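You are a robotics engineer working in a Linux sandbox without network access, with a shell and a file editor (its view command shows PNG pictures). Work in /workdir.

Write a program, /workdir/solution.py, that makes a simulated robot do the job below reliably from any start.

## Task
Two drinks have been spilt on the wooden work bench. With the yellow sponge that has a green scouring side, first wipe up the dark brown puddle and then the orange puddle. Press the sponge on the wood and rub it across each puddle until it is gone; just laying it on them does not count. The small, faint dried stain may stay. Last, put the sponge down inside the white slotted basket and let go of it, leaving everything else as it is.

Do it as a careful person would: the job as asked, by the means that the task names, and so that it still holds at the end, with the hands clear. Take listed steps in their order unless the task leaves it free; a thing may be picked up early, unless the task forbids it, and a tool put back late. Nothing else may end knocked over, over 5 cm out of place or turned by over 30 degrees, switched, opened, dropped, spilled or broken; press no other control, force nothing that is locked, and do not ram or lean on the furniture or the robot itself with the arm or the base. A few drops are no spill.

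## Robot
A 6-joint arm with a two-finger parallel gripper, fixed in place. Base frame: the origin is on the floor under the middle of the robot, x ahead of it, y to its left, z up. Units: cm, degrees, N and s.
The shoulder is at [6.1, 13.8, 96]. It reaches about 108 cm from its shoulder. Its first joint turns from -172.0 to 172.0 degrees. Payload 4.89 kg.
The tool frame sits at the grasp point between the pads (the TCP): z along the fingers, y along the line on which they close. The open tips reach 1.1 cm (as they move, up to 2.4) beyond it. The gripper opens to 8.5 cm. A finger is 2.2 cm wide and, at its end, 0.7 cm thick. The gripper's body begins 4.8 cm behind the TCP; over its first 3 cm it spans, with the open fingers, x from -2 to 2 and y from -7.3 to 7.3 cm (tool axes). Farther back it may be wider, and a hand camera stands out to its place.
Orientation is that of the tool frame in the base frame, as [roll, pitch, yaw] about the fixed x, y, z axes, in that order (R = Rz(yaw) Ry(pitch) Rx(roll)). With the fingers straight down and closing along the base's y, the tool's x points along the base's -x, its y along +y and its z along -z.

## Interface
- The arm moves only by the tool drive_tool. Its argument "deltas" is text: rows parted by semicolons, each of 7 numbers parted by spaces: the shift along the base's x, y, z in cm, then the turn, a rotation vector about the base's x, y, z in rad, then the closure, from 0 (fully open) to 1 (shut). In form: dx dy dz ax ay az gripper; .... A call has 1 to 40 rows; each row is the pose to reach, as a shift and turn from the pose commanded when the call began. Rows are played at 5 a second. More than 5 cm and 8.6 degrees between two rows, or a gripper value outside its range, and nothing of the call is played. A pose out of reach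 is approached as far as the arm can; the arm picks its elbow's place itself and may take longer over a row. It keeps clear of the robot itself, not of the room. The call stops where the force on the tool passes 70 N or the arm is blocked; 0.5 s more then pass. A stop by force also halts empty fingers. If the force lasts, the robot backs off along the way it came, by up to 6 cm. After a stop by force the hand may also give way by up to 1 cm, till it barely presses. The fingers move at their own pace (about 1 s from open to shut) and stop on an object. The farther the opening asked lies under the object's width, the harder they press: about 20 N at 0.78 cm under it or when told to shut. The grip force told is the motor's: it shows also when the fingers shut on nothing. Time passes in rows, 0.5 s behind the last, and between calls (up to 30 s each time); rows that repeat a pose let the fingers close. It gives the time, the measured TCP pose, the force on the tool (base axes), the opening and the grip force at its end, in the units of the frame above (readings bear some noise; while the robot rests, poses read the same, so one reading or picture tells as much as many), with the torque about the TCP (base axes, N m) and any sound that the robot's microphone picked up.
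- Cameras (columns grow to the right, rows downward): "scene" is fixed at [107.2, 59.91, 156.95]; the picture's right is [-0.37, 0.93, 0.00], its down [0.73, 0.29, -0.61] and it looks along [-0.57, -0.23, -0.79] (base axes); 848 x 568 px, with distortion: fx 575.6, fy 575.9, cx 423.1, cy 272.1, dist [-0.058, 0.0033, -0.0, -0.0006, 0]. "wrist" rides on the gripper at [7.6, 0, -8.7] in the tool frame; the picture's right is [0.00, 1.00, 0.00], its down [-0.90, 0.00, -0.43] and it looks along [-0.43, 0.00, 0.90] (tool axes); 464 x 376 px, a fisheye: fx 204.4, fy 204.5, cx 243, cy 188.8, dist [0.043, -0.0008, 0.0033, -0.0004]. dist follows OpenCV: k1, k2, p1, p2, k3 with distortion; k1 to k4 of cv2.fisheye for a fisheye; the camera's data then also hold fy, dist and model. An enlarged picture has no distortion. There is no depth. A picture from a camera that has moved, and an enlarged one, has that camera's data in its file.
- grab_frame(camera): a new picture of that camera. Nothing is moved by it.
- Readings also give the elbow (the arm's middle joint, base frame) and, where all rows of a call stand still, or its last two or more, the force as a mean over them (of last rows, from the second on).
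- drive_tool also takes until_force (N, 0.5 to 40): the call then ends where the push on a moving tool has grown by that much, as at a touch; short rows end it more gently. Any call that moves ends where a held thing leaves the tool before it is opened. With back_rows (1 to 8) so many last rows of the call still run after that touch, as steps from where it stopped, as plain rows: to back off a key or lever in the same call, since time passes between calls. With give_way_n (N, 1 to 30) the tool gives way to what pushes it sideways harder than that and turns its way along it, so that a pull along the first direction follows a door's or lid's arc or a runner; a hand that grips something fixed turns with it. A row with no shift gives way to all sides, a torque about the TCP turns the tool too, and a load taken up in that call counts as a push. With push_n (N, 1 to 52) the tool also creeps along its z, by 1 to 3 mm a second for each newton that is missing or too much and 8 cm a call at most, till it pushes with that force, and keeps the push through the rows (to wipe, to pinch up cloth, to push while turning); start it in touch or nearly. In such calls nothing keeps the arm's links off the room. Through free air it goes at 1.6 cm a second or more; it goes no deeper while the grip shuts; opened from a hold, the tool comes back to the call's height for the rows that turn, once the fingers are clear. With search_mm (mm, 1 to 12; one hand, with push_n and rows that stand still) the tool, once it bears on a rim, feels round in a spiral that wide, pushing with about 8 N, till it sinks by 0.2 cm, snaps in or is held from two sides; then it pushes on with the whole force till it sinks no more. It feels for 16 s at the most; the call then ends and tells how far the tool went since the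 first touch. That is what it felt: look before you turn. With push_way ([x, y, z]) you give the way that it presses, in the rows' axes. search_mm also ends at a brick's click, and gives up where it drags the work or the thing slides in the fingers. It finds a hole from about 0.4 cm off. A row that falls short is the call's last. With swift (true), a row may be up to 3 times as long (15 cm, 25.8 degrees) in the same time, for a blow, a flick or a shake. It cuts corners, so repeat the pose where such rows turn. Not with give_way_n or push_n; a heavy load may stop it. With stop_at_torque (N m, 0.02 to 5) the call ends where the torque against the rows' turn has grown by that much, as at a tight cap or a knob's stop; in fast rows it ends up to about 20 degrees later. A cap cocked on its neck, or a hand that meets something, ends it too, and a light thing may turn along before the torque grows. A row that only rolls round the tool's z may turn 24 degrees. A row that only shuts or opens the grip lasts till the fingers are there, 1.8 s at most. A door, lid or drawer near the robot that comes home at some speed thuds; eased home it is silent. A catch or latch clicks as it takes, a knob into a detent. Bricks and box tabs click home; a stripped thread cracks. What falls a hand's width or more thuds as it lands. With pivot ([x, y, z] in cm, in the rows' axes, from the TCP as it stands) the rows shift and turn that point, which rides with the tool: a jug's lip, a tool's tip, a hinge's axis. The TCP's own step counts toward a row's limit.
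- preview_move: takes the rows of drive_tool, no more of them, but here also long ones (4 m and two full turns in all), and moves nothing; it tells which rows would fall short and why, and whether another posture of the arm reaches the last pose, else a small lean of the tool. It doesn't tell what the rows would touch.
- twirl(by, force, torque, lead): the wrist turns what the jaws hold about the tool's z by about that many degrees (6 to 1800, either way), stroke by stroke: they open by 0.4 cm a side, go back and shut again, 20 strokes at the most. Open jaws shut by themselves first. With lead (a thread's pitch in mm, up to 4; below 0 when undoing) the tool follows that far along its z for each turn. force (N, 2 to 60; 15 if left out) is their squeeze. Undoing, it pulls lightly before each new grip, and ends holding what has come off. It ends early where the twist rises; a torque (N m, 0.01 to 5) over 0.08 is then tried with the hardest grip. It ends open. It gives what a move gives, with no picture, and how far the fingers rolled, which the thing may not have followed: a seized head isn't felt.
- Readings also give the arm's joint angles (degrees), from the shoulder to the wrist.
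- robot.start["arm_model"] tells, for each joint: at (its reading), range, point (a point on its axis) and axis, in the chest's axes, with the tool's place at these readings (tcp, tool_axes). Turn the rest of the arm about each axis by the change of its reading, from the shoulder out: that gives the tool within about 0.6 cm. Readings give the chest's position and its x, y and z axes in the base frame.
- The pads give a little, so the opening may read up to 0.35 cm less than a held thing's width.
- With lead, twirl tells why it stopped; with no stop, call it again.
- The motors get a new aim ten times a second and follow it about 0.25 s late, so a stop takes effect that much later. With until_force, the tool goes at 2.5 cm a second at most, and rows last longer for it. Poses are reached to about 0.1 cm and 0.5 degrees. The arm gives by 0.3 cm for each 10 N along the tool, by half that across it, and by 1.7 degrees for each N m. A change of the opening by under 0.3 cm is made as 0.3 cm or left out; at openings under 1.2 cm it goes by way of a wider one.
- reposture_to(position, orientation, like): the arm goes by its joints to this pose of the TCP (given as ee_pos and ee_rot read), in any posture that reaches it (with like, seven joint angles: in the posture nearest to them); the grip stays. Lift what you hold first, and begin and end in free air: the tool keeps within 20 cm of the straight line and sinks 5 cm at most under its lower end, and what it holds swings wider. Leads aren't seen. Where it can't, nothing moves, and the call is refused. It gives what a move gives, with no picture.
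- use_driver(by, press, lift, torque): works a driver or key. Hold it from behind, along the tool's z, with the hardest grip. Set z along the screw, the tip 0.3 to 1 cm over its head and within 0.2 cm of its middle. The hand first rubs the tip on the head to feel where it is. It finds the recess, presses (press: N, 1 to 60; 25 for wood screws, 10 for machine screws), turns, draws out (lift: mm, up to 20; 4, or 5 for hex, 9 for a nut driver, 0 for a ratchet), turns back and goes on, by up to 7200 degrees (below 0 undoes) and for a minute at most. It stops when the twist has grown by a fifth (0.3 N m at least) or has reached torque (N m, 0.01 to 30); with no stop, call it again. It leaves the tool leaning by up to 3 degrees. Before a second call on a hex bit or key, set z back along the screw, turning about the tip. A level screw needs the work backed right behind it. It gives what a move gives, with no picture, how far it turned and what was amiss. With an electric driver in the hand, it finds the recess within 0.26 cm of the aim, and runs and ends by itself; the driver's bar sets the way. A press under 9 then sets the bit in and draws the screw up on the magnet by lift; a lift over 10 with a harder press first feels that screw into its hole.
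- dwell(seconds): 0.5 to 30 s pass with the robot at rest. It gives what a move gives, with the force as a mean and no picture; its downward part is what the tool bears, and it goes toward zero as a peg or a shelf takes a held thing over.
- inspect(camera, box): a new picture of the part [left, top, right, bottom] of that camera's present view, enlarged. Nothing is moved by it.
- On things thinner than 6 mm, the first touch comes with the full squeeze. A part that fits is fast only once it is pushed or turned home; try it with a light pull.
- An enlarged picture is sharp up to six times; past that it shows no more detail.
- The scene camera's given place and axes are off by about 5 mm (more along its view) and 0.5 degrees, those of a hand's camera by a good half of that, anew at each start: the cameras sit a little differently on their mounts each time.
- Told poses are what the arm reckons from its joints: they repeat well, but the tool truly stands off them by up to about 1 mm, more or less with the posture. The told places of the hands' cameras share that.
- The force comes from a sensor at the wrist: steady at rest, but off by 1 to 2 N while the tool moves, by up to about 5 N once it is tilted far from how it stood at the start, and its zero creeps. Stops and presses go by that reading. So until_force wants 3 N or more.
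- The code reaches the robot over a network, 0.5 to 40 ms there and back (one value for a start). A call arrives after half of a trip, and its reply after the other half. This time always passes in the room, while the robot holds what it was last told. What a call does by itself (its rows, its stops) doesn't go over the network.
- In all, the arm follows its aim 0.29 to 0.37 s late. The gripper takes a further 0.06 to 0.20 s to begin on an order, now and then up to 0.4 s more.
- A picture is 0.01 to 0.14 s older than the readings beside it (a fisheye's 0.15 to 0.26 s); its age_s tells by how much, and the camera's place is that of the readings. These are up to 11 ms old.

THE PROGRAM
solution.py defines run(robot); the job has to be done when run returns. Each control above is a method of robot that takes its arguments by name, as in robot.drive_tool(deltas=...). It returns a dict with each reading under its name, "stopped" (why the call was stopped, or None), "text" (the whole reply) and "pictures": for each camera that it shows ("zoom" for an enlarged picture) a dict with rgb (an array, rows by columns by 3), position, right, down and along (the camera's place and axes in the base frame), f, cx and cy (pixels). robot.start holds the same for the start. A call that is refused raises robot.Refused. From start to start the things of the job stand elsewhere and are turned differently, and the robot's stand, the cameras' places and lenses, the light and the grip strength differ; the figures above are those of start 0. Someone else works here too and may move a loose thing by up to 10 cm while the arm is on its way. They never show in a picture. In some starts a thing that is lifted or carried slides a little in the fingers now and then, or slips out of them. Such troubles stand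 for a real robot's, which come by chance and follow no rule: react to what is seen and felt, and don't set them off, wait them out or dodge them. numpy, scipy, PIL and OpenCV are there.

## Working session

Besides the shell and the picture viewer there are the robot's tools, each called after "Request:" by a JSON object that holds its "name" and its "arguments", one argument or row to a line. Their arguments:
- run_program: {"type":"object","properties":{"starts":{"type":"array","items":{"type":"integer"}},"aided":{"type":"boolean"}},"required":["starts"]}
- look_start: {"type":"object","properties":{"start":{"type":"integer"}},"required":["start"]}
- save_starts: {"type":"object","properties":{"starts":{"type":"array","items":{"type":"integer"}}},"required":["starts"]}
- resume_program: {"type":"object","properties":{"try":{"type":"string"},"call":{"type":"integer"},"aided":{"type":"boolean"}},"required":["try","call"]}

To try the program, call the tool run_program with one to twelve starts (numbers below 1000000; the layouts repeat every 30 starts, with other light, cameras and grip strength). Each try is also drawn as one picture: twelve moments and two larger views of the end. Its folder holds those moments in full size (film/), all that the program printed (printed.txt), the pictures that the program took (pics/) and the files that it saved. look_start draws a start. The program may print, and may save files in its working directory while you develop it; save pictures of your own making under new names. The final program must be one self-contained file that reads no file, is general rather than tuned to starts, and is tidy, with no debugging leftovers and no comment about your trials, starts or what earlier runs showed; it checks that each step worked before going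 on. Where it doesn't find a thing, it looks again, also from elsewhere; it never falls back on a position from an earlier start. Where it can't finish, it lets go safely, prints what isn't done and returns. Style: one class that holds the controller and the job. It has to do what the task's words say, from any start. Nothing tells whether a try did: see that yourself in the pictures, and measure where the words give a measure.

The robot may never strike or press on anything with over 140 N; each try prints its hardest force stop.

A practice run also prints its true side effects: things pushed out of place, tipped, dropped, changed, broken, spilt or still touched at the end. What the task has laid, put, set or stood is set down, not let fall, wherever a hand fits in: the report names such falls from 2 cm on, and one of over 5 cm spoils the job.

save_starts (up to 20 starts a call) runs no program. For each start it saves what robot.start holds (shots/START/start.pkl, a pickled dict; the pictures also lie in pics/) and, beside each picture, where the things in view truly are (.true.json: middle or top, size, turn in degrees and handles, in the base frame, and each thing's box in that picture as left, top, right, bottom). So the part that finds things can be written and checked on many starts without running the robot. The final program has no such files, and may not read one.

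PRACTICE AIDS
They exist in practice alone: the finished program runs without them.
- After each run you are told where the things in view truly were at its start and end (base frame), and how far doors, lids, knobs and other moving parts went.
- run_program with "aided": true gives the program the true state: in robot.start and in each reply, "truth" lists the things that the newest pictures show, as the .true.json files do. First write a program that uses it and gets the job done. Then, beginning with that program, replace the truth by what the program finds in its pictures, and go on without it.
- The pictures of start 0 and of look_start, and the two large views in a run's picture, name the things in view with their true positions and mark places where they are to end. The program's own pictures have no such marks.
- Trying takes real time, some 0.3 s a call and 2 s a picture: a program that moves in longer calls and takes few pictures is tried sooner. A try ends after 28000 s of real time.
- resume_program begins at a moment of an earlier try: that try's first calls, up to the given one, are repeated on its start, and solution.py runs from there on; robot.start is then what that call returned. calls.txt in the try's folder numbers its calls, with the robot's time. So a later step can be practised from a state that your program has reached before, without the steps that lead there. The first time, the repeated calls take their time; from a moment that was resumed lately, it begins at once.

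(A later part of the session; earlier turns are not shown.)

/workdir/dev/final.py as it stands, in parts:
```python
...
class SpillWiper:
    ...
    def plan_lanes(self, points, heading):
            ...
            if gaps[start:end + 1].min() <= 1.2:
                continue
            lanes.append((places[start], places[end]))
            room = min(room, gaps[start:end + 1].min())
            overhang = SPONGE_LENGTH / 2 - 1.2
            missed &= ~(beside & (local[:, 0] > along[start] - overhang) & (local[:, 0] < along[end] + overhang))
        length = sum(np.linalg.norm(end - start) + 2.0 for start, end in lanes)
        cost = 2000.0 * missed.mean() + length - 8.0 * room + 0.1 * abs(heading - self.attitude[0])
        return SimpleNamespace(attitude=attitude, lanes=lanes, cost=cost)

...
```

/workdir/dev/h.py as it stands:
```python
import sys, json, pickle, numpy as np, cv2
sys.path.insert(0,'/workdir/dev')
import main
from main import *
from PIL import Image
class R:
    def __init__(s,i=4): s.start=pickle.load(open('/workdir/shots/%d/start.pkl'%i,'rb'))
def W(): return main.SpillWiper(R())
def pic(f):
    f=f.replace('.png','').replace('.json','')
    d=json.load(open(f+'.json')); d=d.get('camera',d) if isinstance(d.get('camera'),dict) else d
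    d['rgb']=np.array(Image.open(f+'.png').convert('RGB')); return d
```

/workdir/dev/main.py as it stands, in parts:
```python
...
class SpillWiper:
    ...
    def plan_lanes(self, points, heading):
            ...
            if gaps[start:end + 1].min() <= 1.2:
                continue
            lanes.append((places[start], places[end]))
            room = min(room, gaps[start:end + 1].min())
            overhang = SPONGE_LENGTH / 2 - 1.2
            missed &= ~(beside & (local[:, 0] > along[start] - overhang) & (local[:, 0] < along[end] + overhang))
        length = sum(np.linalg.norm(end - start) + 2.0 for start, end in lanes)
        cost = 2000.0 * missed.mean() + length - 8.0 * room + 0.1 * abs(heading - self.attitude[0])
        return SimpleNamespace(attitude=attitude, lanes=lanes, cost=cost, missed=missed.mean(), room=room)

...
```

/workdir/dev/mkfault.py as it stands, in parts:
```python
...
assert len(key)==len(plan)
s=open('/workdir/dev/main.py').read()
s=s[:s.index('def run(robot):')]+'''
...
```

Request:
{"name": "run_program", "arguments": {
  "starts": [2,7,13,21,24,26,22,25],
  "aided": true
}}

```text
start 2: the program ran to its end; ended at 155 s after 93 calls; force stops 0; side effects: none; picture: runs/025_start2/film.png
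truly, at the start (base frame, cm): sponge middle [59.4, 49.3, 77.6]; white basket top [38.9, 76.4, 76.3], turned -36.0 degrees
truly, at the end (base frame, cm): sponge middle [39.6, 76.5, 78.0]; white basket top [38.9, 76.4, 76.3], turned -36.0 degrees; slotted basket middle [38.9, 76.4, 80.5], turned -39.0 degrees; handkerchief middle [52.9, 99.2, 77.9], its own corners [[35.4, 97.2, 77.9], [54.9, 81.8, 78.0], [70.1, 101.4, 77.9], [51.2, 116.5, 78.1]], 100% lying open; table ironing board middle [45.0, 105.5, 76.9], turned -39.0 degrees; left bench drawer middle [39.7, 84.6, 64.5], slid to 0.0 (shut 0.0, open 32.0); iron heat dial middle [39.2, 119.8, 90.9], turned to 0.0 degrees (shut 0.0, open 270.0); iron middle [38.9, 120.0, 92.1], turned -47.0 degrees
truly, parts that move: right bench drawer slides from 0 (shut) to 320 (open) mm: 0 at the start, 0 to 0 on the way, 0 at the end; left bench drawer slides from 0 (shut) to 320 (open) mm: 0 at the start, 0 to 0 on the way, 0 at the end; disc player play key slides from 0 (shut) to 2 (open) mm: -0 at the start, -0 to -0 on the way, -0 at the end; disc player skip key slides from 0 (shut) to 2 (open) mm: -0 at the start, -0 to -0 on the way, -0 at the end; disc player open catch slides from 0 (shut) to 6 (open) mm: -0 at the start, -0 to -0 on the way, -0 at the end; disc player lid turns from 0 (shut) to 100 (open) degrees: 0.1 at the start, 0.1 to 0.1 on the way, 0.1 at the end; iron heat dial turns from 0 (shut) to 270 (open) degrees: 0 at the start, 0 to 0 on the way, 0 at the end
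beside
Trying again: the sponge is not between the fingers.
Both puddles are wiped up and the sponge lies in the basket.

start 7: the program ran to its end; ended at 162 s after 95 calls; force stops 0; side effects: none; picture: runs/025_start7/film.png
truly, at the start (base frame, cm): sponge middle [66.1, 40.6, 77.6]; white basket top [43.5, 73.1, 76.3], turned -41.0 degrees
truly, at the end (base frame, cm): sponge middle [44.2, 73.0, 78.0]; white basket top [43.5, 73.1, 76.3], turned -41.0 degrees; slotted basket middle [43.5, 73.1, 80.5], turned -44.0 degrees; handkerchief middle [59.5, 94.5, 77.9], its own corners [[41.8, 94.2, 77.9], [59.9, 77.1, 78.0], [76.8, 95.3, 77.9], [59.3, 112.0, 78.1]], 100% lying open; table ironing board middle [52.2, 101.5, 76.9], turned -44.0 degrees; iron heat dial middle [47.7, 116.4, 90.9], turned to 0.0 degrees (shut 0.0, open 270.0); iron middle [47.4, 116.6, 92.1], turned -52.0 degrees
truly, parts that move: right bench drawer slides from 0 (shut) to 320 (open) mm: 0 at the start, 0 to 0 on the way, 0 at the end; left bench drawer slides from 0 (shut) to 320 (open) mm: 0 at the start, 0 to 0 on the way, 0 at the end; disc player play key slides from 0 (shut) to 2 (open) mm: -0 at the start, -0 to -0 on the way, -0 at the end; disc player skip key slides from 0 (shut) to 2 (open) mm: -0 at the start, -0 to -0 on the way, -0 at the end; disc player open catch slides from 0 (shut) to 6 (open) mm: -0 at the start, -0 to -0 on the way, -0 at the end; disc player lid turns from 0 (shut) to 100 (open) degrees: 0.1 at the start, 0.1 to 0.1 on the way, 0.1 at the end; iron heat dial turns from 0 (shut) to 270 (open) degrees: 0 at the start, 0 to 0 on the way, 0 at the end
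beside
Trying again: the sponge is not between the fingers.
Both puddles are wiped up and the sponge lies in the basket.

start 13: the program ran to its end; ended at 159 s after 93 calls; force stops 0; side effects: none; picture: runs/025_start13/film.png
truly, at the start (base frame, cm): sponge middle [83.1, 50.9, 77.6]; white basket top [56.4, 60.6, 76.3], turned -48.0 degrees; slotted basket middle [56.4, 60.6, 80.5], turned -51.0 degrees
truly, at the end (base frame, cm): sponge middle [57.0, 60.4, 78.0]; white basket top [56.4, 60.6, 76.3], turned -48.0 degrees; slotted basket middle [56.4, 60.6, 80.5], turned -51.0 degrees; handkerchief middle [74.7, 80.0, 77.9], its own corners [[57.2, 81.7, 77.9], [73.1, 62.7, 78.0], [92.0, 78.7, 77.9], [76.6, 97.4, 78.1]], 100% lying open; table ironing board middle [68.3, 87.8, 76.9], turned -51.0 degrees; left bench drawer middle [58.9, 68.4, 64.5], slid to 0.0 (shut 0.0, open 32.0); iron heat dial middle [65.5, 103.1, 90.9], turned to 0.0 degrees (shut 0.0, open 270.0); iron middle [65.3, 103.3, 92.1], turned -59.0 degrees
truly, parts that move: left bench drawer slides from 0 (shut) to 320 (open) mm: 0 at the start, 0 to 0 on the way, 0 at the end; right bench drawer slides from 0 (shut) to 320 (open) mm: 0 at the start, 0 to 0 on the way, 0 at the end; disc player play key slides from 0 (shut) to 2 (open) mm: -0 at the start, -0 to -0 on the way, -0 at the end; disc player skip key slides from 0 (shut) to 2 (open) mm: -0 at the start, -0 to -0 on the way, -0 at the end; disc player open catch slides from 0 (shut) to 6 (open) mm: -0 at the start, -0 to -0 on the way, -0 at the end; disc player lid turns from 0 (shut) to 100 (open) degrees: 0.1 at the start, 0.1 to 0.1 on the way, 0.1 at the end; iron heat dial turns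 from 0 (shut) to 270 (open) degrees: 0 at the start, 0 to 0 on the way, 0 at the end
beside
Trying again: the sponge is not between the fingers.
Both puddles are wiped up and the sponge lies in the basket.

start 21: the program ran to its end; ended at 163 s after 95 calls; force stops 0; side effects: none; picture: runs/025_start21/film.png
truly, at the start (base frame, cm): sponge middle [75.6, 68.5, 77.6]; white basket top [45.2, 67.5, 76.3], turned -42.0 degrees; slotted basket middle [45.2, 67.5, 80.5], turned -45.0 degrees
truly, at the end (base frame, cm): sponge middle [45.6, 67.9, 78.0]; white basket top [45.2, 67.5, 76.3], turned -42.0 degrees; slotted basket middle [45.2, 67.5, 80.5], turned -45.0 degrees; handkerchief middle [61.6, 88.6, 77.9], its own corners [[44.0, 88.7, 77.9], [61.7, 71.2, 78.0], [78.9, 89.0, 77.9], [61.9, 106.1, 78.1]], 100% lying open; table ironing board middle [54.6, 95.8, 76.9], turned -45.0 degrees; iron heat dial middle [50.3, 110.7, 90.9], turned to 0.0 degrees (shut 0.0, open 270.0); iron middle [50.1, 110.9, 92.1], turned -54.0 degrees
truly, parts that move: disc player play key slides from 0 (shut) to 2 (open) mm: -0 at the start, -0 to -0 on the way, -0 at the end; disc player skip key slides from 0 (shut) to 2 (open) mm: -0 at the start, -0 to -0 on the way, -0 at the end; disc player open catch slides from 0 (shut) to 6 (open) mm: -0 at the start, -0 to -0 on the way, -0 at the end; disc player lid turns from 0 (shut) to 100 (open) degrees: 0.1 at the start, 0.1 to 0.1 on the way, 0.1 at the end; iron heat dial turns from 0 (shut) to 270 (open) degrees: 0 at the start, 0 to 0 on the way, 0 at the end
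beside
Trying again: the sponge is not between the fingers.
Both puddles are wiped up and the sponge lies in the basket.

start 24: the program ran to its end; ended at 174 s after 97 calls; force stops 0; side effects: sponge tipped; sponge was dropped, not set down; sponge was let fall 22 cm into its place; picture: runs/025_start24/film.png
truly, at the start (base frame, cm): sponge middle [60.6, 40.0, 77.6]; white basket top [38.2, 70.5, 76.3], turned -39.0 degrees
truly, at the end (base frame, cm): sponge middle [38.4, 70.0, 78.0]; white basket top [38.2, 70.4, 76.3], turned -39.0 degrees; slotted basket middle [38.2, 70.4, 80.5], turned -42.0 degrees; handkerchief middle [53.4, 92.5, 77.9], its own corners [[35.8, 91.5, 77.9], [54.5, 75.1, 78.0], [70.6, 93.9, 77.9], [52.6, 109.9, 78.1]], 100% lying open; table ironing board middle [45.9, 99.2, 76.9], turned -42.0 degrees; iron heat dial middle [40.8, 113.9, 90.9], turned to 0.0 degrees (shut 0.0, open 270.0); iron middle [40.5, 114.1, 92.1], turned -50.0 degrees
truly, parts that move: right bench drawer slides from 0 (shut) to 320 (open) mm: 0 at the start, 0 to 0 on the way, 0 at the end; iron heat dial turns from 0 (shut) to 270 (open) degrees: 0 at the start, 0 to 0 on the way, 0 at the end; left bench drawer slides from 0 (shut) to 320 (open) mm: 0 at the start, 0 to 0 on the way, 0 at the end; disc player play key slides from 0 (shut) to 2 (open) mm: -0 at the start, -0 to -0 on the way, -0 at the end; disc player skip key slides from 0 (shut) to 2 (open) mm: -0 at the start, -0 to -0 on the way, -0 at the end; disc player open catch slides from 0 (shut) to 6 (open) mm: -0 at the start, -0 to -0 on the way, -0 at the end; disc player lid turns from 0 (shut) to 100 (open) degrees: 0.1 at the start, 0.1 to 0.1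 on the way, 0.1 at the end
high
Trying again: the sponge is not between the fingers.
Both puddles are wiped up and the sponge lies in the basket.

start 26: the program ran to its end; ended at 165 s after 99 calls; force stops 0; side effects: sponge was dropped, not set down; sponge was let fall 10 cm into its place; picture: runs/025_start26/film.png
truly, at the start (base frame, cm): sponge middle [84.9, 56.4, 77.6]; white basket top [53.2, 59.8, 76.3], turned -48.0 degrees
truly, at the end (base frame, cm): sponge middle [53.3, 59.5, 78.0]; white basket top [53.1, 59.6, 76.3], turned -48.0 degrees; slotted basket middle [53.1, 59.6, 80.5], turned -51.0 degrees; handkerchief middle [71.7, 79.1, 77.9], its own corners [[54.2, 80.9, 77.9], [70.0, 61.7, 78.0], [89.0, 77.7, 77.9], [73.7, 96.4, 78.1]], 100% lying open; table ironing board middle [65.4, 86.9, 76.9], turned -51.0 degrees; left bench drawer middle [55.8, 67.6, 64.5], slid to 0.0 (shut 0.0, open 32.0); iron heat dial middle [62.7, 102.2, 90.9], turned to 0.0 degrees (shut 0.0, open 270.0); iron middle [62.5, 102.5, 92.1], turned -59.0 degrees
truly, parts that move: left bench drawer slides from 0 (shut) to 320 (open) mm: 0 at the start, 0 to 0 on the way, 0 at the end; right bench drawer slides from 0 (shut) to 320 (open) mm: 0 at the start, 0 to 0 on the way, 0 at the end; disc player play key slides from 0 (shut) to 2 (open) mm: -0 at the start, -0 to -0 on the way, -0 at the end; disc player skip key slides from 0 (shut) to 2 (open) mm: -0 at the start, -0 to -0 on the way, -0 at the end; disc player open catch slides from 0 (shut) to 6 (open) mm: -0 at the start, -0 to -0 on the way, -0 at the end; disc player lid turns from 0 (shut) to 100 (open) degrees: 0.1 at the start, 0.1 to 0.1 on the way, 0.1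 at the end; iron heat dial turns from 0 (shut) to 270 (open) degrees: 0 at the start, 0 to 0 on the way, 0 at the end
basket
Trying again: the sponge has slid in the fingers.
Trying again: the sponge is not between the fingers.
Both puddles are wiped up and the sponge lies in the basket.

start 22: the program ran to its end; ended at 139 s after 84 calls; force stops 0; side effects: none; picture: runs/025_start22/film.png
truly, at the start (base frame, cm): sponge middle [62.8, 74.3, 77.6]; white basket top [35.4, 74.1, 76.3], turned -36.0 degrees
truly, at the end (base frame, cm): sponge middle [35.7, 74.0, 78.0]; white basket top [35.4, 74.1, 76.3], turned -36.0 degrees; slotted basket middle [35.4, 74.1, 80.5], turned -39.0 degrees; handkerchief middle [49.5, 96.8, 77.9], its own corners [[31.9, 94.9, 77.9], [51.4, 79.5, 78.0], [66.6, 99.0, 77.9], [47.8, 114.2, 78.1]], 100% lying open; table ironing board middle [41.6, 103.1, 76.9], turned -39.0 degrees; iron heat dial middle [35.8, 117.5, 90.9], turned to 0.0 degrees (shut 0.0, open 270.0); iron middle [35.5, 117.7, 92.1], turned -47.0 degrees
truly, parts that move: disc player play key slides from 0 (shut) to 2 (open) mm: -0 at the start, -0 to -0 on the way, -0 at the end; disc player skip key slides from 0 (shut) to 2 (open) mm: -0 at the start, -0 to -0 on the way, -0 at the end; disc player open catch slides from 0 (shut) to 6 (open) mm: -0 at the start, -0 to -0 on the way, -0 at the end; disc player lid turns from 0 (shut) to 100 (open) degrees: 0.1 at the start, 0.1 to 0.1 on the way, 0.1 at the end; iron heat dial turns from 0 (shut) to 270 (open) degrees: 0 at the start, 0 to 0 on the way, 0 at the end
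tumble
Trying again: the sponge is not between the fingers.
Both puddles are wiped up and the sponge lies in the basket.

start 25: the program ran to its end; ended at 124 s after 69 calls; force stops 0; side effects: none; picture: runs/025_start25/film.png
truly, at the start (base frame, cm): sponge middle [69.5, 35.9, 77.6]; white basket top [45.9, 64.1, 76.3], turned -42.0 degrees
truly, at the end (base frame, cm): sponge middle [46.2, 64.2, 78.0]; white basket top [45.9, 64.1, 76.3], turned -42.0 degrees; slotted basket middle [45.9, 64.1, 80.5], turned -45.0 degrees; handkerchief middle [62.2, 85.3, 77.9], its own corners [[44.6, 85.2, 77.9], [62.4, 67.8, 78.0], [79.5, 85.7, 77.9], [62.3, 102.7, 78.1]], 100% lying open; table ironing board middle [55.1, 92.4, 76.9], turned -45.0 degrees; iron heat dial middle [50.8, 107.3, 90.9], turned to 0.0 degrees (shut 0.0, open 270.0); iron middle [50.5, 107.5, 92.1], turned -53.0 degrees
truly, parts that move: right bench drawer slides from 0 (shut) to 320 (open) mm: 0 at the start, 0 to 0 on the way, 0 at the end; left bench drawer slides from 0 (shut) to 320 (open) mm: 0 at the start, 0 to 0 on the way, 0 at the end; disc player play key slides from 0 (shut) to 2 (open) mm: -0 at the start, -0 to -0 on the way, -0 at the end; disc player skip key slides from 0 (shut) to 2 (open) mm: -0 at the start, -0 to -0 on the way, -0 at the end; disc player open catch slides from 0 (shut) to 6 (open) mm: -0 at the start, -0 to -0 on the way, -0 at the end; disc player lid turns from 0 (shut) to 100 (open) degrees: 0.1 at the start, 0.1 to 0.1 on the way, 0.1 at the end; iron heat dial turns from 0 (shut) to 270 (open) degrees: 0 at the start, 0 to 0 on the way, 0 at the end
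moved
Both puddles are wiped up and the sponge lies in the basket.
```

```bash
cd /workdir && for n in 24 26; do echo == $n; sed -n '/FAULT/,$p' runs/025_start$n/dbg.txt | grep -v "drive" | cut -c1-130; done; for n in 2 7 13 21 22; do echo == $n; sed -n '/FAULT/,$p' runs/025_start$n/dbg.txt | grep  "option\|drag\|grasp" | cut -c1-130; done
```

```text
== 24
   FAULT high [ 40.13  73.99 102.59]
   option 0 [38.8 68.9] 27 [27.  0.  0.]
   grasp [27.  0.  0.] False [-0.01 -0.04]
   touch True 1.59 [0.2, 0.2, 1.3]
   option 0 [59.6 41.9] 38 [38. 15.  0.]
   sponge (array([59.65, 41.99]), 37.6, 9.2, 6.6) z 89.49
   sponge (array([59.53, 42.08]), 38.7, 9.1, 6.5) z 82.74
   grasp [38. 15.  0.] True [0.36 0.11]
   basket namespace(centre=array([38.11587055, 69.77865221]), yaw=np.float64(138.0), score=np.float32(1.0252709))
   remains 24.0 107.6875
   plan [138.  15.   0.] 4 missed 0.000 room 3.3
   touch True 1.68 [-0.1, 0.4, 2.7]
   remains 24.0 0.0
   remains 24.0 94.78125
   plan [47. 15.  0.] 5 missed 0.000 room 4.0
   touch True 1.7 [-0.5, -0.4, 1.2]
   remains 24.0 0.0
   basket namespace(centre=array([38.11587055, 69.77865221]), yaw=np.float64(138.0), score=np.float32(1.0664175))
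   basket namespace(centre=array([37.72620172, 69.32240863]), yaw=np.float64(139.5), score=np.float32(0.6163128))
   touch True 1.73 [-0.1, -0.1, 2.1]
   end [38.4 69.4] [38.3 69.9]
== 26
   FAULT basket [52.78 59.24 91.49]
   seat -7.64 -0.17 width 2.34
   option 0 [52.1 58.1] 39 [39.  0.  0.]
   grasp [39.  0.  0.] False [-0.04 -0.01]
   seat 0.22 -0.04 width 4.62
   touch True 1.65 [0.4, 0.2, 0.8]
   option 0 [68.5 40.7] 33 [33. 15.  0.]
   sponge (array([68.35, 40.71]), 33.7, 9.1, 6.2) z 89.58
   sponge (array([68.27, 40.62]), 32.6, 9.2, 6.2) z 82.76
   grasp [34. 15.  0.] True [ 0.18 -0.04]
   seat -4.47 -0.01 width 6.24
   seat -4.85 -0.01 width 5.46
   basket namespace(centre=array([52.94198322, 59.35536445]), yaw=np.float64(128.5), score=np.float32(1.2816738))
   basket namespace(centre=array([52.63556544, 59.0982494 ]), yaw=np.float64(130.0), score=np.float32(0.693315))
   seat -4.94 -0.08 width 5.39
   touch True 1.97 [0.0, -0.6, 0.7]
   end [53.2 59.4] [52.9 59.4]
== 2
   option 0 [53.  70.4] 51 None
   drag [52.82150271 71.53287404] [ 1.04188907 -5.90884652] [-3.20849877  0.          0.        ]
   option 0 [54.  64.7] 51 [51. 15.  0.]
   grasp [51. 15.  0.] True [0.18 0.06]
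== 7
   option 0 [55.3 63.3] 53 None
   drag [54.56583214 64.17372034] [ 3.85672566 -4.59626666] [127.88633623   0.           0.        ]
   option 0 [59.1 58.7] 52 [52. 15.  0.]
   grasp [52. 15.  0.] True [0.17 0.06]
== 13
   option 0 [69.1 49.7] 43 None
   drag [68.50103607 50.70969405] [ 3.         -5.19615242] [-20.95166948   0.           0.        ]
   option 0 [72.  44.6] 42 [42. 15.  0.]
   grasp [42. 15.  0.] True [ 0.32 -0.07]
== 21
   option 0 [58.4 59.4] 27 None
   drag [57.46075918 60.196352  ] [ 4.59626666 -3.85672566] [-25.51632611   0.           0.        ]
   option 0 [62.8 55.6] 28 [28. 15.  0.]
   grasp [28. 15.  0.] True [0.11 0.  ]
== 22
   option 0 [60.  62.7] 34 [34. 15.  0.]
   grasp [34. 15.  0.] True [0.27 0.03]
```

View /workdir/runs/025_start24/film.png

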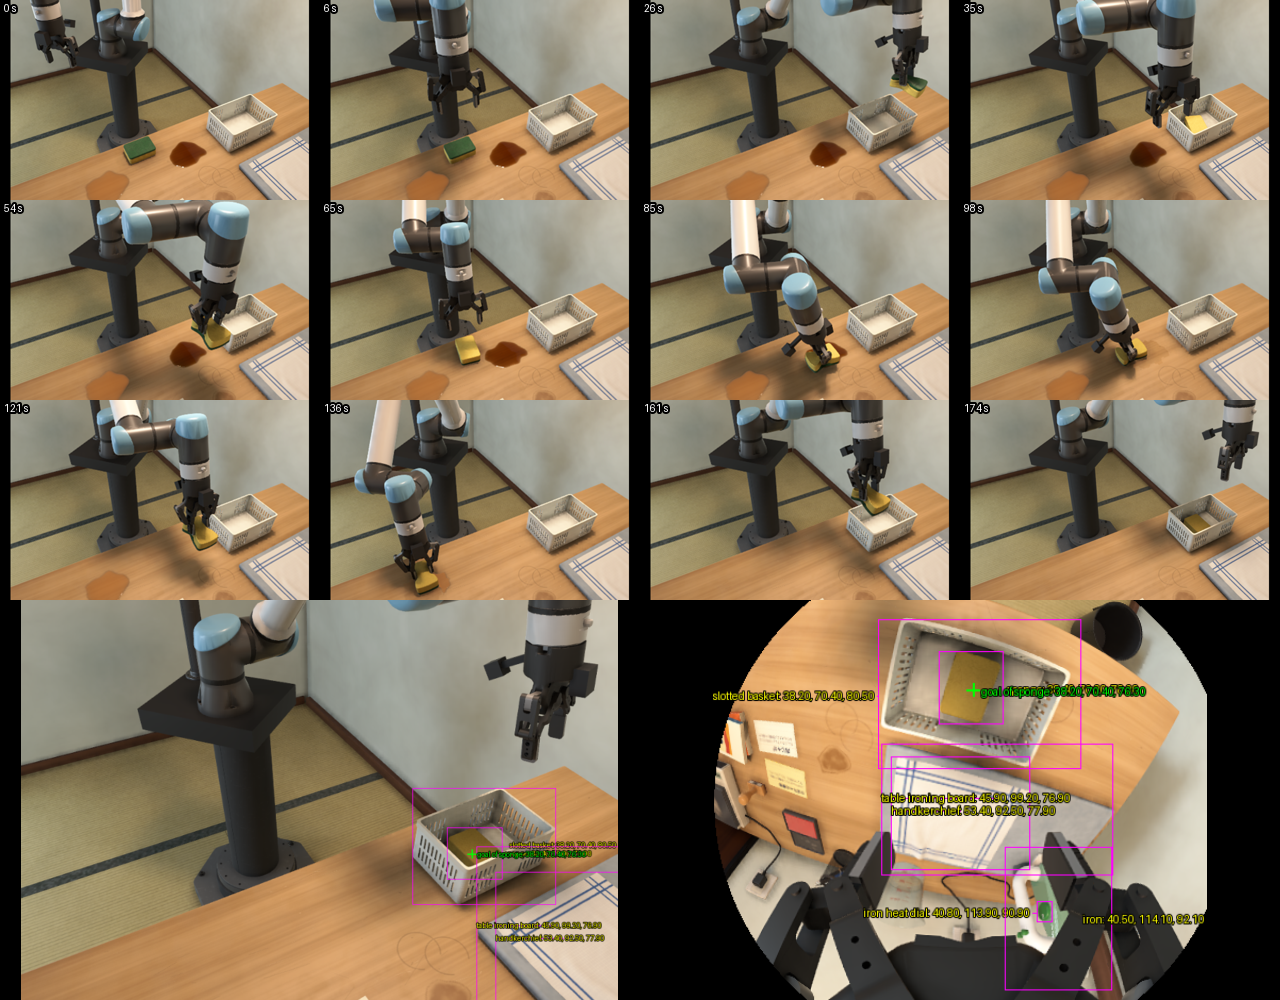

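```bash
cd /workdir && cp dev/main.py dev/main_v5.py && python3 - <<'E'
lines=[l for l in open('dev/main.py') if '# DEBUG' not in l]
s=''.join(lines)
old="return SimpleNamespace(attitude=attitude, lanes=lanes, cost=cost, missed=missed.mean(), room=room)"
assert old in s
s=s.replace(old,"return SimpleNamespace(attitude=attitude, lanes=lanes, cost=cost)")
open('solution.py','w').write(s)
E
cp solution.py dev/final.py; python3 -m py_compile solution.py && echo compiled; python3 -m pyflakes solution.py 2>&1 | head; grep -n "dbg\|open(\|truth\|KEY\|Faulty" solution.py; awk 'length>120' solution.py; wc -l solution.py; sed -n 34,46p solution.py; python3 - <<'E'
import re
s=open('/workdir/solution.py').read()
for n in re.findall(r'def (\w+)',s)+re.findall(r'\b[A-Z][A-Z_]{3,}\b',s):
    if len(re.findall(r'\b'+n+r'\b',s))<2: print('used once:',n)
E
md5sum solution.py; cat dev/after.py; ls runs | sed 's/.*_start//' | sort -n | uniq | tr '\n' ' '
```

```text
compiled
python3.13: No module named pyflakes
827 solution.py
HOVER_Z = RIM_Z + 4.5   # TCP height at which the open fingers pass over the basket
CARRY_Z = RIM_Z + 6.5   # the same with the sponge in them
MIN_ELBOW = 14.0
SPECK_AREA = 0.15       # cm^2 of liquid that a picture cannot tell from grain
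WIPING_ROUNDS = 4
ATTEMPTS = 6


class SpillWiper:
    """Controller and job. A step that goes wrong raises RuntimeError and is begun anew."""

    def __init__(self, robot):
        self.robot = robot
used once: __init__
used once: INTER_LINEAR
used once: MORPH_ELLIPSE
used once: MORPH_OPEN
used once: CC_STAT_AREA
b9d43c73c1ceff95571d4d23673b4dde  solution.py
# top views of each puddle's place before and after wiping, from the program's own pictures
from h import *
import glob,re
w=W()
rows=[]
for d in sorted(glob.glob('/workdir/runs/%s_start*'%sys.argv[1]),key=lambda x:int(x.split('start')[-1])):
    fs=sorted(glob.glob(d+'/pics/*_wrist.png')); P=[pic(f) for f in fs]
    tiles=[]
    for col in('brown','orange'):
        pud=None
        for p in P[1:4]:
            pud=pud or w.find_puddle(p,col,np.array(p['position'][:2]),48)
        if pud is None: tiles+=[np.zeros((160,160,3),'u1')]*2; continue
        good=[p for p in P if abs(p['position'][2]-100)<1.0 and np.linalg.norm(np.array(p['position'][:2])-pud.centre)<7.5]
        good=good or P[1:2]
        for p in (good[0],good[-1]):
            st=np.arange(160)*.125-10
            ax=w.axes(w.bearing(pud.centre))
            a,b=np.meshgrid(st,st); xy=pud.centre+b[...,None]*ax[0]+a[...,None]*ax[1]
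            u,v=w.project(p,np.dstack([xy,np.full(a.shape,76.)]))
            tiles.append(cv2.remap(p['rgb'],u,v,cv2.INTER_CUBIC))
    t=np.hstack(tiles).copy(); cv2.putText(t,d.split('start')[-1],(3,16),0,.55,(0,0,255),2); rows.append(t)
if len(rows)%2: rows.append(rows[0]*0)
Image.fromarray(np.vstack([np.hstack([rows[i],np.zeros((160,12,3),'u1'),rows[i+1]]) for i in range(0,len(rows),2)])).save('/tmp/a.png')
0 1 2 3 4 5 6 7 8 9 10 11 12 13 14 15 16 17 18 19 20 21 22 23 24 25 26 27 28 29 30 61 92 123 154 185 216 247 278 309 340 371 402 433 464 495 526 557 588 619 70231 99129 450006 812345 
```

Request:
{"name": "run_program", "arguments": {
  "starts": [1220,2421,3622,4823,6024,7225,8426,9627,10828,12029]
}}

```text
start 1220: the program ran to its end; ended at 116 s after 63 calls; force stops 0; side effects: none; picture: runs/026_start1220/film.png
truly, at the start (base frame, cm): sponge middle [76.9, 46.3, 77.6]; white basket top [44.8, 66.0, 76.3], turned -40.0 degrees
truly, at the end (base frame, cm): sponge middle [45.3, 65.8, 78.0]; white basket top [44.8, 66.0, 76.3], turned -40.0 degrees; slotted basket middle [44.8, 66.0, 80.5], turned -43.0 degrees; handkerchief middle [60.5, 87.7, 77.9], its own corners [[42.9, 87.1, 77.9], [61.1, 70.2, 78.0], [77.8, 88.6, 77.9], [60.1, 105.1, 78.1]], 100% lying open; table ironing board middle [53.2, 94.6, 76.9], turned -43.0 degrees; left bench drawer middle [46.3, 74.2, 64.5], slid to 0.0 (shut 0.0, open 32.0); iron heat dial middle [48.4, 109.4, 90.9], turned to 0.0 degrees (shut 0.0, open 270.0); iron middle [48.2, 109.6, 92.1], turned -52.0 degrees
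truly, parts that move: right bench drawer slides from 0 (shut) to 320 (open) mm: 0 at the start, 0 to 0 on the way, 0 at the end; disc player play key slides from 0 (shut) to 2 (open) mm: -0 at the start, -0 to -0 on the way, -0 at the end; disc player open catch slides from 0 (shut) to 6 (open) mm: -0 at the start, -0 to -0 on the way, -0 at the end; disc player skip key slides from 0 (shut) to 2 (open) mm: -0 at the start, -0 to -0 on the way, -0 at the end; left bench drawer slides from 0 (shut) to 320 (open) mm: 0 at the start, 0 to 0 on the way, 0 at the end; disc player lid turns from 0 (shut) to 100 (open) degrees: 0.1 at the start, 0.1 to 0.1 on the way, 0.1 at the end; iron heat dial turns from 0 (shut) to 270 (open) degrees: 0 at the start, 0 to 0 on the way, 0 at the end
Both puddles are wiped up and the sponge lies in the basket.

start 2421: the program ran to its end; ended at 110 s after 61 calls; force stops 0; side effects: none; picture: runs/026_start2421/film.png
truly, at the start (base frame, cm): sponge middle [75.6, 68.5, 77.6]; white basket top [45.2, 67.5, 76.3], turned -42.0 degrees
truly, at the end (base frame, cm): sponge middle [45.4, 67.5, 78.0]; white basket top [45.2, 67.5, 76.3], turned -42.0 degrees; slotted basket middle [45.2, 67.5, 80.5], turned -45.0 degrees; handkerchief middle [61.6, 88.6, 77.9], its own corners [[44.0, 88.7, 77.9], [61.7, 71.2, 78.0], [78.9, 89.0, 77.9], [61.9, 106.1, 78.1]], 100% lying open; table ironing board middle [54.6, 95.8, 76.9], turned -45.0 degrees; left bench drawer middle [46.9, 75.6, 64.5], slid to 0.0 (shut 0.0, open 32.0); iron heat dial middle [50.3, 110.7, 90.9], turned to 0.0 degrees (shut 0.0, open 270.0); iron middle [50.1, 110.9, 92.1], turned -54.0 degrees
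truly, parts that move: left bench drawer slides from 0 (shut) to 320 (open) mm: 0 at the start, 0 to 0 on the way, 0 at the end; right bench drawer slides from 0 (shut) to 320 (open) mm: 0 at the start, 0 to 0 on the way, 0 at the end; disc player play key slides from 0 (shut) to 2 (open) mm: -0 at the start, -0 to -0 on the way, -0 at the end; disc player skip key slides from 0 (shut) to 2 (open) mm: -0 at the start, -0 to -0 on the way, -0 at the end; disc player open catch slides from 0 (shut) to 6 (open) mm: -0 at the start, -0 to -0 on the way, -0 at the end; disc player lid turns from 0 (shut) to 100 (open) degrees: 0.1 at the start, 0.1 to 0.1 on the way, 0.1 at the end; iron heat dial turns from 0 (shut) to 270 (open) degrees: 0 at the start, 0 to 0 on the way, 0 at the end
Both puddles are wiped up and the sponge lies in the basket.

start 3622: the program ran to its end; ended at 110 s after 61 calls; force stops 0; side effects: none; picture: runs/026_start3622/film.png
truly, at the start (base frame, cm): sponge middle [62.8, 74.3, 77.6]; white basket top [35.4, 74.1, 76.3], turned -36.0 degrees
truly, at the end (base frame, cm): sponge middle [35.5, 73.8, 78.0]; white basket top [35.4, 74.1, 76.3], turned -36.0 degrees; slotted basket middle [35.4, 74.1, 80.5], turned -39.0 degrees; handkerchief middle [49.5, 96.8, 77.9], its own corners [[31.9, 94.9, 77.9], [51.4, 79.5, 78.0], [66.6, 99.1, 77.9], [47.8, 114.2, 78.1]], 100% lying open; table ironing board middle [41.6, 103.1, 76.9], turned -39.0 degrees; iron heat dial middle [35.8, 117.5, 90.9], turned to 0.0 degrees (shut 0.0, open 270.0); iron middle [35.5, 117.7, 92.1], turned -47.0 degrees
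truly, parts that move: disc player play key slides from 0 (shut) to 2 (open) mm: -0 at the start, -0 to -0 on the way, -0 at the end; disc player skip key slides from 0 (shut) to 2 (open) mm: -0 at the start, -0 to -0 on the way, -0 at the end; disc player open catch slides from 0 (shut) to 6 (open) mm: -0 at the start, -0 to -0 on the way, -0 at the end; disc player lid turns from 0 (shut) to 100 (open) degrees: 0.1 at the start, 0.1 to 0.1 on the way, 0.1 at the end; iron heat dial turns from 0 (shut) to 270 (open) degrees: 0 at the start, 0 to 0 on the way, 0 at the end
Both puddles are wiped up and the sponge lies in the basket.

start 4823: the program ran to its end; ended at 140 s after 77 calls; force stops 0; side effects: none; picture: runs/026_start4823/film.png
truly, at the start (base frame, cm): sponge middle [79.0, 66.0, 77.6]
truly, at the end (base frame, cm): sponge middle [46.1, 65.6, 78.0]; white basket top [45.8, 65.0, 76.3], turned -40.0 degrees; slotted basket middle [45.8, 65.0, 80.5], turned -43.0 degrees; handkerchief middle [61.3, 86.8, 77.9], its own corners [[43.7, 86.1, 77.9], [62.1, 69.4, 78.0], [78.6, 87.9, 77.9], [60.7, 104.2, 78.1]], 100% lying open; table ironing board middle [53.9, 93.6, 76.9], turned -43.0 degrees; left bench drawer middle [47.2, 73.2, 64.5], slid to 0.0 (shut 0.0, open 32.0); iron heat dial middle [49.0, 108.4, 90.9], turned to 0.0 degrees (shut 0.0, open 270.0); iron middle [48.8, 108.6, 92.1], turned -51.0 degrees
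truly, parts that move: left bench drawer slides from 0 (shut) to 320 (open) mm: 0 at the start, 0 to 0 on the way, 0 at the end; right bench drawer slides from 0 (shut) to 320 (open) mm: 0 at the start, 0 to 0 on the way, 0 at the end; disc player play key slides from 0 (shut) to 2 (open) mm: -0 at the start, -0 to -0 on the way, -0 at the end; disc player skip key slides from 0 (shut) to 2 (open) mm: -0 at the start, -0 to -0 on the way, -0 at the end; disc player open catch slides from 0 (shut) to 6 (open) mm: -0 at the start, -0 to -0 on the way, -0 at the end; disc player lid turns from 0 (shut) to 100 (open) degrees: 0.1 at the start, 0.1 to 0.1 on the way, 0.1 at the end; iron heat dial turns from 0 (shut) to 270 (open) degrees: 0 at the start, 0 to 0 on the way, 0 at the end
Both puddles are wiped up and the sponge lies in the basket.

start 6024: the program ran to its end; ended at 119 s after 63 calls; force stops 0; side effects: none; picture: runs/026_start6024/film.png
truly, at the start (base frame, cm): sponge middle [60.6, 40.0, 77.6]; white basket top [38.2, 70.5, 76.3], turned -39.0 degrees
truly, at the end (base frame, cm): sponge middle [38.1, 70.3, 78.0]; white basket top [38.2, 70.5, 76.3], turned -39.0 degrees; slotted basket middle [38.2, 70.5, 80.5], turned -42.0 degrees; handkerchief middle [53.4, 92.5, 77.9], its own corners [[35.8, 91.5, 77.9], [54.5, 75.1, 78.0], [70.6, 93.9, 77.9], [52.6, 109.9, 78.1]], 100% lying open; table ironing board middle [45.9, 99.2, 76.9], turned -42.0 degrees; iron heat dial middle [40.8, 113.9, 90.9], turned to 0.0 degrees (shut 0.0, open 270.0); iron middle [40.5, 114.1, 92.1], turned -50.0 degrees
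truly, parts that move: right bench drawer slides from 0 (shut) to 320 (open) mm: 0 at the start, 0 to 0 on the way, 0 at the end; disc player play key slides from 0 (shut) to 2 (open) mm: -0 at the start, -0 to -0 on the way, -0 at the end; disc player skip key slides from 0 (shut) to 2 (open) mm: -0 at the start, -0 to -0 on the way, -0 at the end; disc player open catch slides from 0 (shut) to 6 (open) mm: -0 at the start, -0 to -0 on the way, -0 at the end; disc player lid turns from 0 (shut) to 100 (open) degrees: 0.1 at the start, 0.1 to 0.1 on the way, 0.1 at the end; iron heat dial turns from 0 (shut) to 270 (open) degrees: 0 at the start, 0 to 0 on the way, 0 at the end
Both puddles are wiped up and the sponge lies in the basket.

start 7225: the program ran to its end; ended at 114 s after 63 calls; force stops 0; side effects: none; picture: runs/026_start7225/film.png
truly, at the start (base frame, cm): sponge middle [69.5, 35.9, 77.6]; white basket top [45.9, 64.1, 76.3], turned -42.0 degrees; slotted basket middle [45.9, 64.1, 80.5], turned -45.0 degrees
truly, at the end (base frame, cm): sponge middle [45.8, 64.3, 78.0]; white basket top [45.9, 64.1, 76.3], turned -42.0 degrees; slotted basket middle [45.9, 64.1, 80.5], turned -45.0 degrees; handkerchief middle [62.3, 85.3, 77.9], its own corners [[44.6, 85.2, 77.9], [62.4, 67.8, 78.0], [79.6, 85.7, 77.9], [62.4, 102.7, 78.1]], 100% lying open; table ironing board middle [55.1, 92.4, 76.9], turned -45.0 degrees; left bench drawer middle [47.6, 72.2, 64.5], slid to 0.0 (shut 0.0, open 32.0); iron heat dial middle [50.8, 107.3, 90.9], turned to 0.0 degrees (shut 0.0, open 270.0); iron middle [50.6, 107.5, 92.1], turned -53.0 degrees
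truly, parts that move: right bench drawer slides from 0 (shut) to 320 (open) mm: 0 at the start, 0 to 0 on the way, 0 at the end; left bench drawer slides from 0 (shut) to 320 (open) mm: 0 at the start, 0 to 0 on the way, 0 at the end; disc player play key slides from 0 (shut) to 2 (open) mm: -0 at the start, -0 to -0 on the way, -0 at the end; disc player skip key slides from 0 (shut) to 2 (open) mm: -0 at the start, -0 to -0 on the way, -0 at the end; disc player open catch slides from 0 (shut) to 6 (open) mm: -0 at the start, -0 to -0 on the way, -0 at the end; disc player lid turns from 0 (shut) to 100 (open) degrees: 0.1 at the start, 0.1 to 0.1 on the way, 0.1 at the end; iron heat dial turns from 0 (shut) to 270 (open) degrees: 0 at the start, 0 to 0 on the way, 0 at the end
Both puddles are wiped up and the sponge lies in the basket.

start 8426: the program ran to its end; ended at 112 s after 61 calls; force stops 0; side effects: none; picture: runs/026_start8426/film.png
truly, at the start (base frame, cm): sponge middle [84.9, 56.4, 77.6]; white basket top [53.2, 59.8, 76.3], turned -48.0 degrees
truly, at the end (base frame, cm): sponge middle [53.5, 59.7, 78.0]; white basket top [53.2, 59.8, 76.3], turned -48.0 degrees; slotted basket middle [53.2, 59.8, 80.5], turned -51.0 degrees; handkerchief middle [71.7, 79.1, 77.9], its own corners [[54.2, 80.9, 77.9], [70.0, 61.7, 78.0], [89.0, 77.7, 77.9], [73.7, 96.4, 78.1]], 100% lying open; table ironing board middle [65.4, 86.9, 76.9], turned -51.0 degrees; iron middle [62.5, 102.5, 92.1], turned -59.0 degrees
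truly, parts that move: disc player play key slides from 0 (shut) to 2 (open) mm: -0 at the start, -0 to -0 on the way, -0 at the end; disc player skip key slides from 0 (shut) to 2 (open) mm: -0 at the start, -0 to -0 on the way, -0 at the end; disc player open catch slides from 0 (shut) to 6 (open) mm: -0 at the start, -0 to -0 on the way, -0 at the end; disc player lid turns from 0 (shut) to 100 (open) degrees: 0.1 at the start, 0.1 to 0.1 on the way, 0.1 at the end; iron heat dial turns from 0 (shut) to 270 (open) degrees: 0 at the start, 0 to 0 on the way, 0 at the end
Both puddles are wiped up and the sponge lies in the basket.

start 9627: the program ran to its end; ended at 145 s after 81 calls; force stops 0; side effects: none; picture: runs/026_start9627/film.png
truly, at the start (base frame, cm): sponge middle [72.8, 76.1, 77.6]; white basket top [41.3, 76.9, 76.3], turned -38.0 degrees
truly, at the end (base frame, cm): sponge middle [40.9, 76.4, 78.0]; white basket top [41.3, 76.9, 76.3], turned -38.0 degrees; slotted basket middle [41.3, 76.9, 80.5], turned -41.0 degrees; handkerchief middle [56.2, 99.1, 77.9], its own corners [[38.6, 97.9, 77.9], [57.5, 81.7, 78.0], [73.5, 100.6, 77.9], [55.2, 116.5, 78.1]], 100% lying open; table ironing board middle [48.7, 105.7, 76.9], turned -41.0 degrees; left bench drawer middle [42.5, 85.1, 64.5], slid to 0.0 (shut 0.0, open 32.0); iron heat dial middle [43.4, 120.3, 90.9], turned to 0.0 degrees (shut 0.0, open 270.0); iron middle [43.2, 120.5, 92.1], turned -50.0 degrees
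truly, parts that move: left bench drawer slides from 0 (shut) to 320 (open) mm: 0 at the start, 0 to 0 on the way, 0 at the end; right bench drawer slides from 0 (shut) to 320 (open) mm: 0 at the start, 0 to 0 on the way, 0 at the end; disc player play key slides from 0 (shut) to 2 (open) mm: -0 at the start, -0 to -0 on the way, -0 at the end; disc player skip key slides from 0 (shut) to 2 (open) mm: -0 at the start, -0 to -0 on the way, -0 at the end; disc player open catch slides from 0 (shut) to 6 (open) mm: -0 at the start, -0 to -0 on the way, -0 at the end; disc player lid turns from 0 (shut) to 100 (open) degrees: 0.1 at the start, 0.1 to 0.1 on the way, 0.1 at the end; iron heat dial turns from 0 (shut) to 270 (open) degrees: 0 at the start, 0 to 0 on the way, 0 at the end
Both puddles are wiped up and the sponge lies in the basket.

start 10828: the program ran to its end; ended at 142 s after 79 calls; force stops 0; side effects: none; picture: runs/026_start10828/film.png
truly, at the start (base frame, cm): sponge middle [74.9, 74.4, 77.6]; white basket top [43.9, 76.2, 76.3], turned -37.0 degrees
truly, at the end (base frame, cm): sponge middle [43.8, 76.0, 78.0]; white basket top [43.9, 76.2, 76.3], turned -37.0 degrees; slotted basket middle [43.9, 76.2, 80.5], turned -40.0 degrees; handkerchief middle [58.4, 98.7, 77.9], its own corners [[40.8, 97.1, 77.9], [60.0, 81.3, 78.0], [75.6, 100.6, 77.9], [57.0, 116.0, 78.1]], 100% lying open; table ironing board middle [50.7, 105.1, 76.9], turned -40.0 degrees; left bench drawer middle [44.9, 84.4, 64.5], slid to 0.0 (shut 0.0, open 32.0); iron heat dial middle [45.1, 119.6, 90.9], turned to 0.0 degrees (shut 0.0, open 270.0); iron middle [44.9, 119.8, 92.1], turned -49.0 degrees
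truly, parts that move: left bench drawer slides from 0 (shut) to 320 (open) mm: 0 at the start, 0 to 0 on the way, 0 at the end; right bench drawer slides from 0 (shut) to 320 (open) mm: 0 at the start, 0 to 0 on the way, 0 at the end; disc player play key slides from 0 (shut) to 2 (open) mm: -0 at the start, -0 to -0 on the way, -0 at the end; disc player skip key slides from 0 (shut) to 2 (open) mm: -0 at the start, -0 to -0 on the way, -0 at the end; disc player open catch slides from 0 (shut) to 6 (open) mm: -0 at the start, -0 to -0 on the way, -0 at the end; disc player lid turns from 0 (shut) to 100 (open) degrees: 0.1 at the start, 0.1 to 0.1 on the way, 0.1 at the end; iron heat dial turns from 0 (shut) to 270 (open) degrees: 0 at the start, 0 to 0 on the way, 0 at the end
Both puddles are wiped up and the sponge lies in the basket.

start 12029: the program ran to its end; ended at 115 s after 63 calls; force stops 0; side effects: none; picture: runs/026_start12029/film.png
truly, at the start (base frame, cm): sponge middle [62.8, 54.4, 77.6]; white basket top [34.8, 76.2, 76.3], turned -35.0 degrees
truly, at the end (base frame, cm): sponge middle [35.2, 76.2, 78.0]; white basket top [34.8, 76.2, 76.3], turned -35.0 degrees; slotted basket middle [34.8, 76.2, 80.5], turned -38.0 degrees; handkerchief middle [48.4, 99.2, 77.9], its own corners [[30.9, 97.0, 77.9], [50.7, 81.9, 78.0], [65.6, 101.8, 77.9], [46.4, 116.5, 78.1]], 100% lying open; table ironing board middle [40.5, 105.4, 76.9], turned -38.0 degrees; iron heat dial middle [34.4, 119.7, 90.9], turned to 0.0 degrees (shut 0.0, open 270.0); iron middle [34.1, 119.9, 92.1], turned -46.0 degrees
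truly, parts that move: disc player play key slides from 0 (shut) to 2 (open) mm: -0 at the start, -0 to -0 on the way, -0 at the end; disc player skip key slides from 0 (shut) to 2 (open) mm: -0 at the start, -0 to -0 on the way, -0 at the end; disc player open catch slides from 0 (shut) to 6 (open) mm: -0 at the start, -0 to -0 on the way, -0 at the end; disc player lid turns from 0 (shut) to 100 (open) degrees: 0.1 at the start, 0.1 to 0.1 on the way, 0.1 at the end; iron heat dial turns from 0 (shut) to 270 (open) degrees: 0 at the start, 0 to 0 on the way, 0 at the end
Both puddles are wiped up and the sponge lies in the basket.
```

```bash
cd /workdir/dev && python3 after.py 026 && cp /tmp/a.png /tmp/after_026.png && echo done
```

```text
done
```

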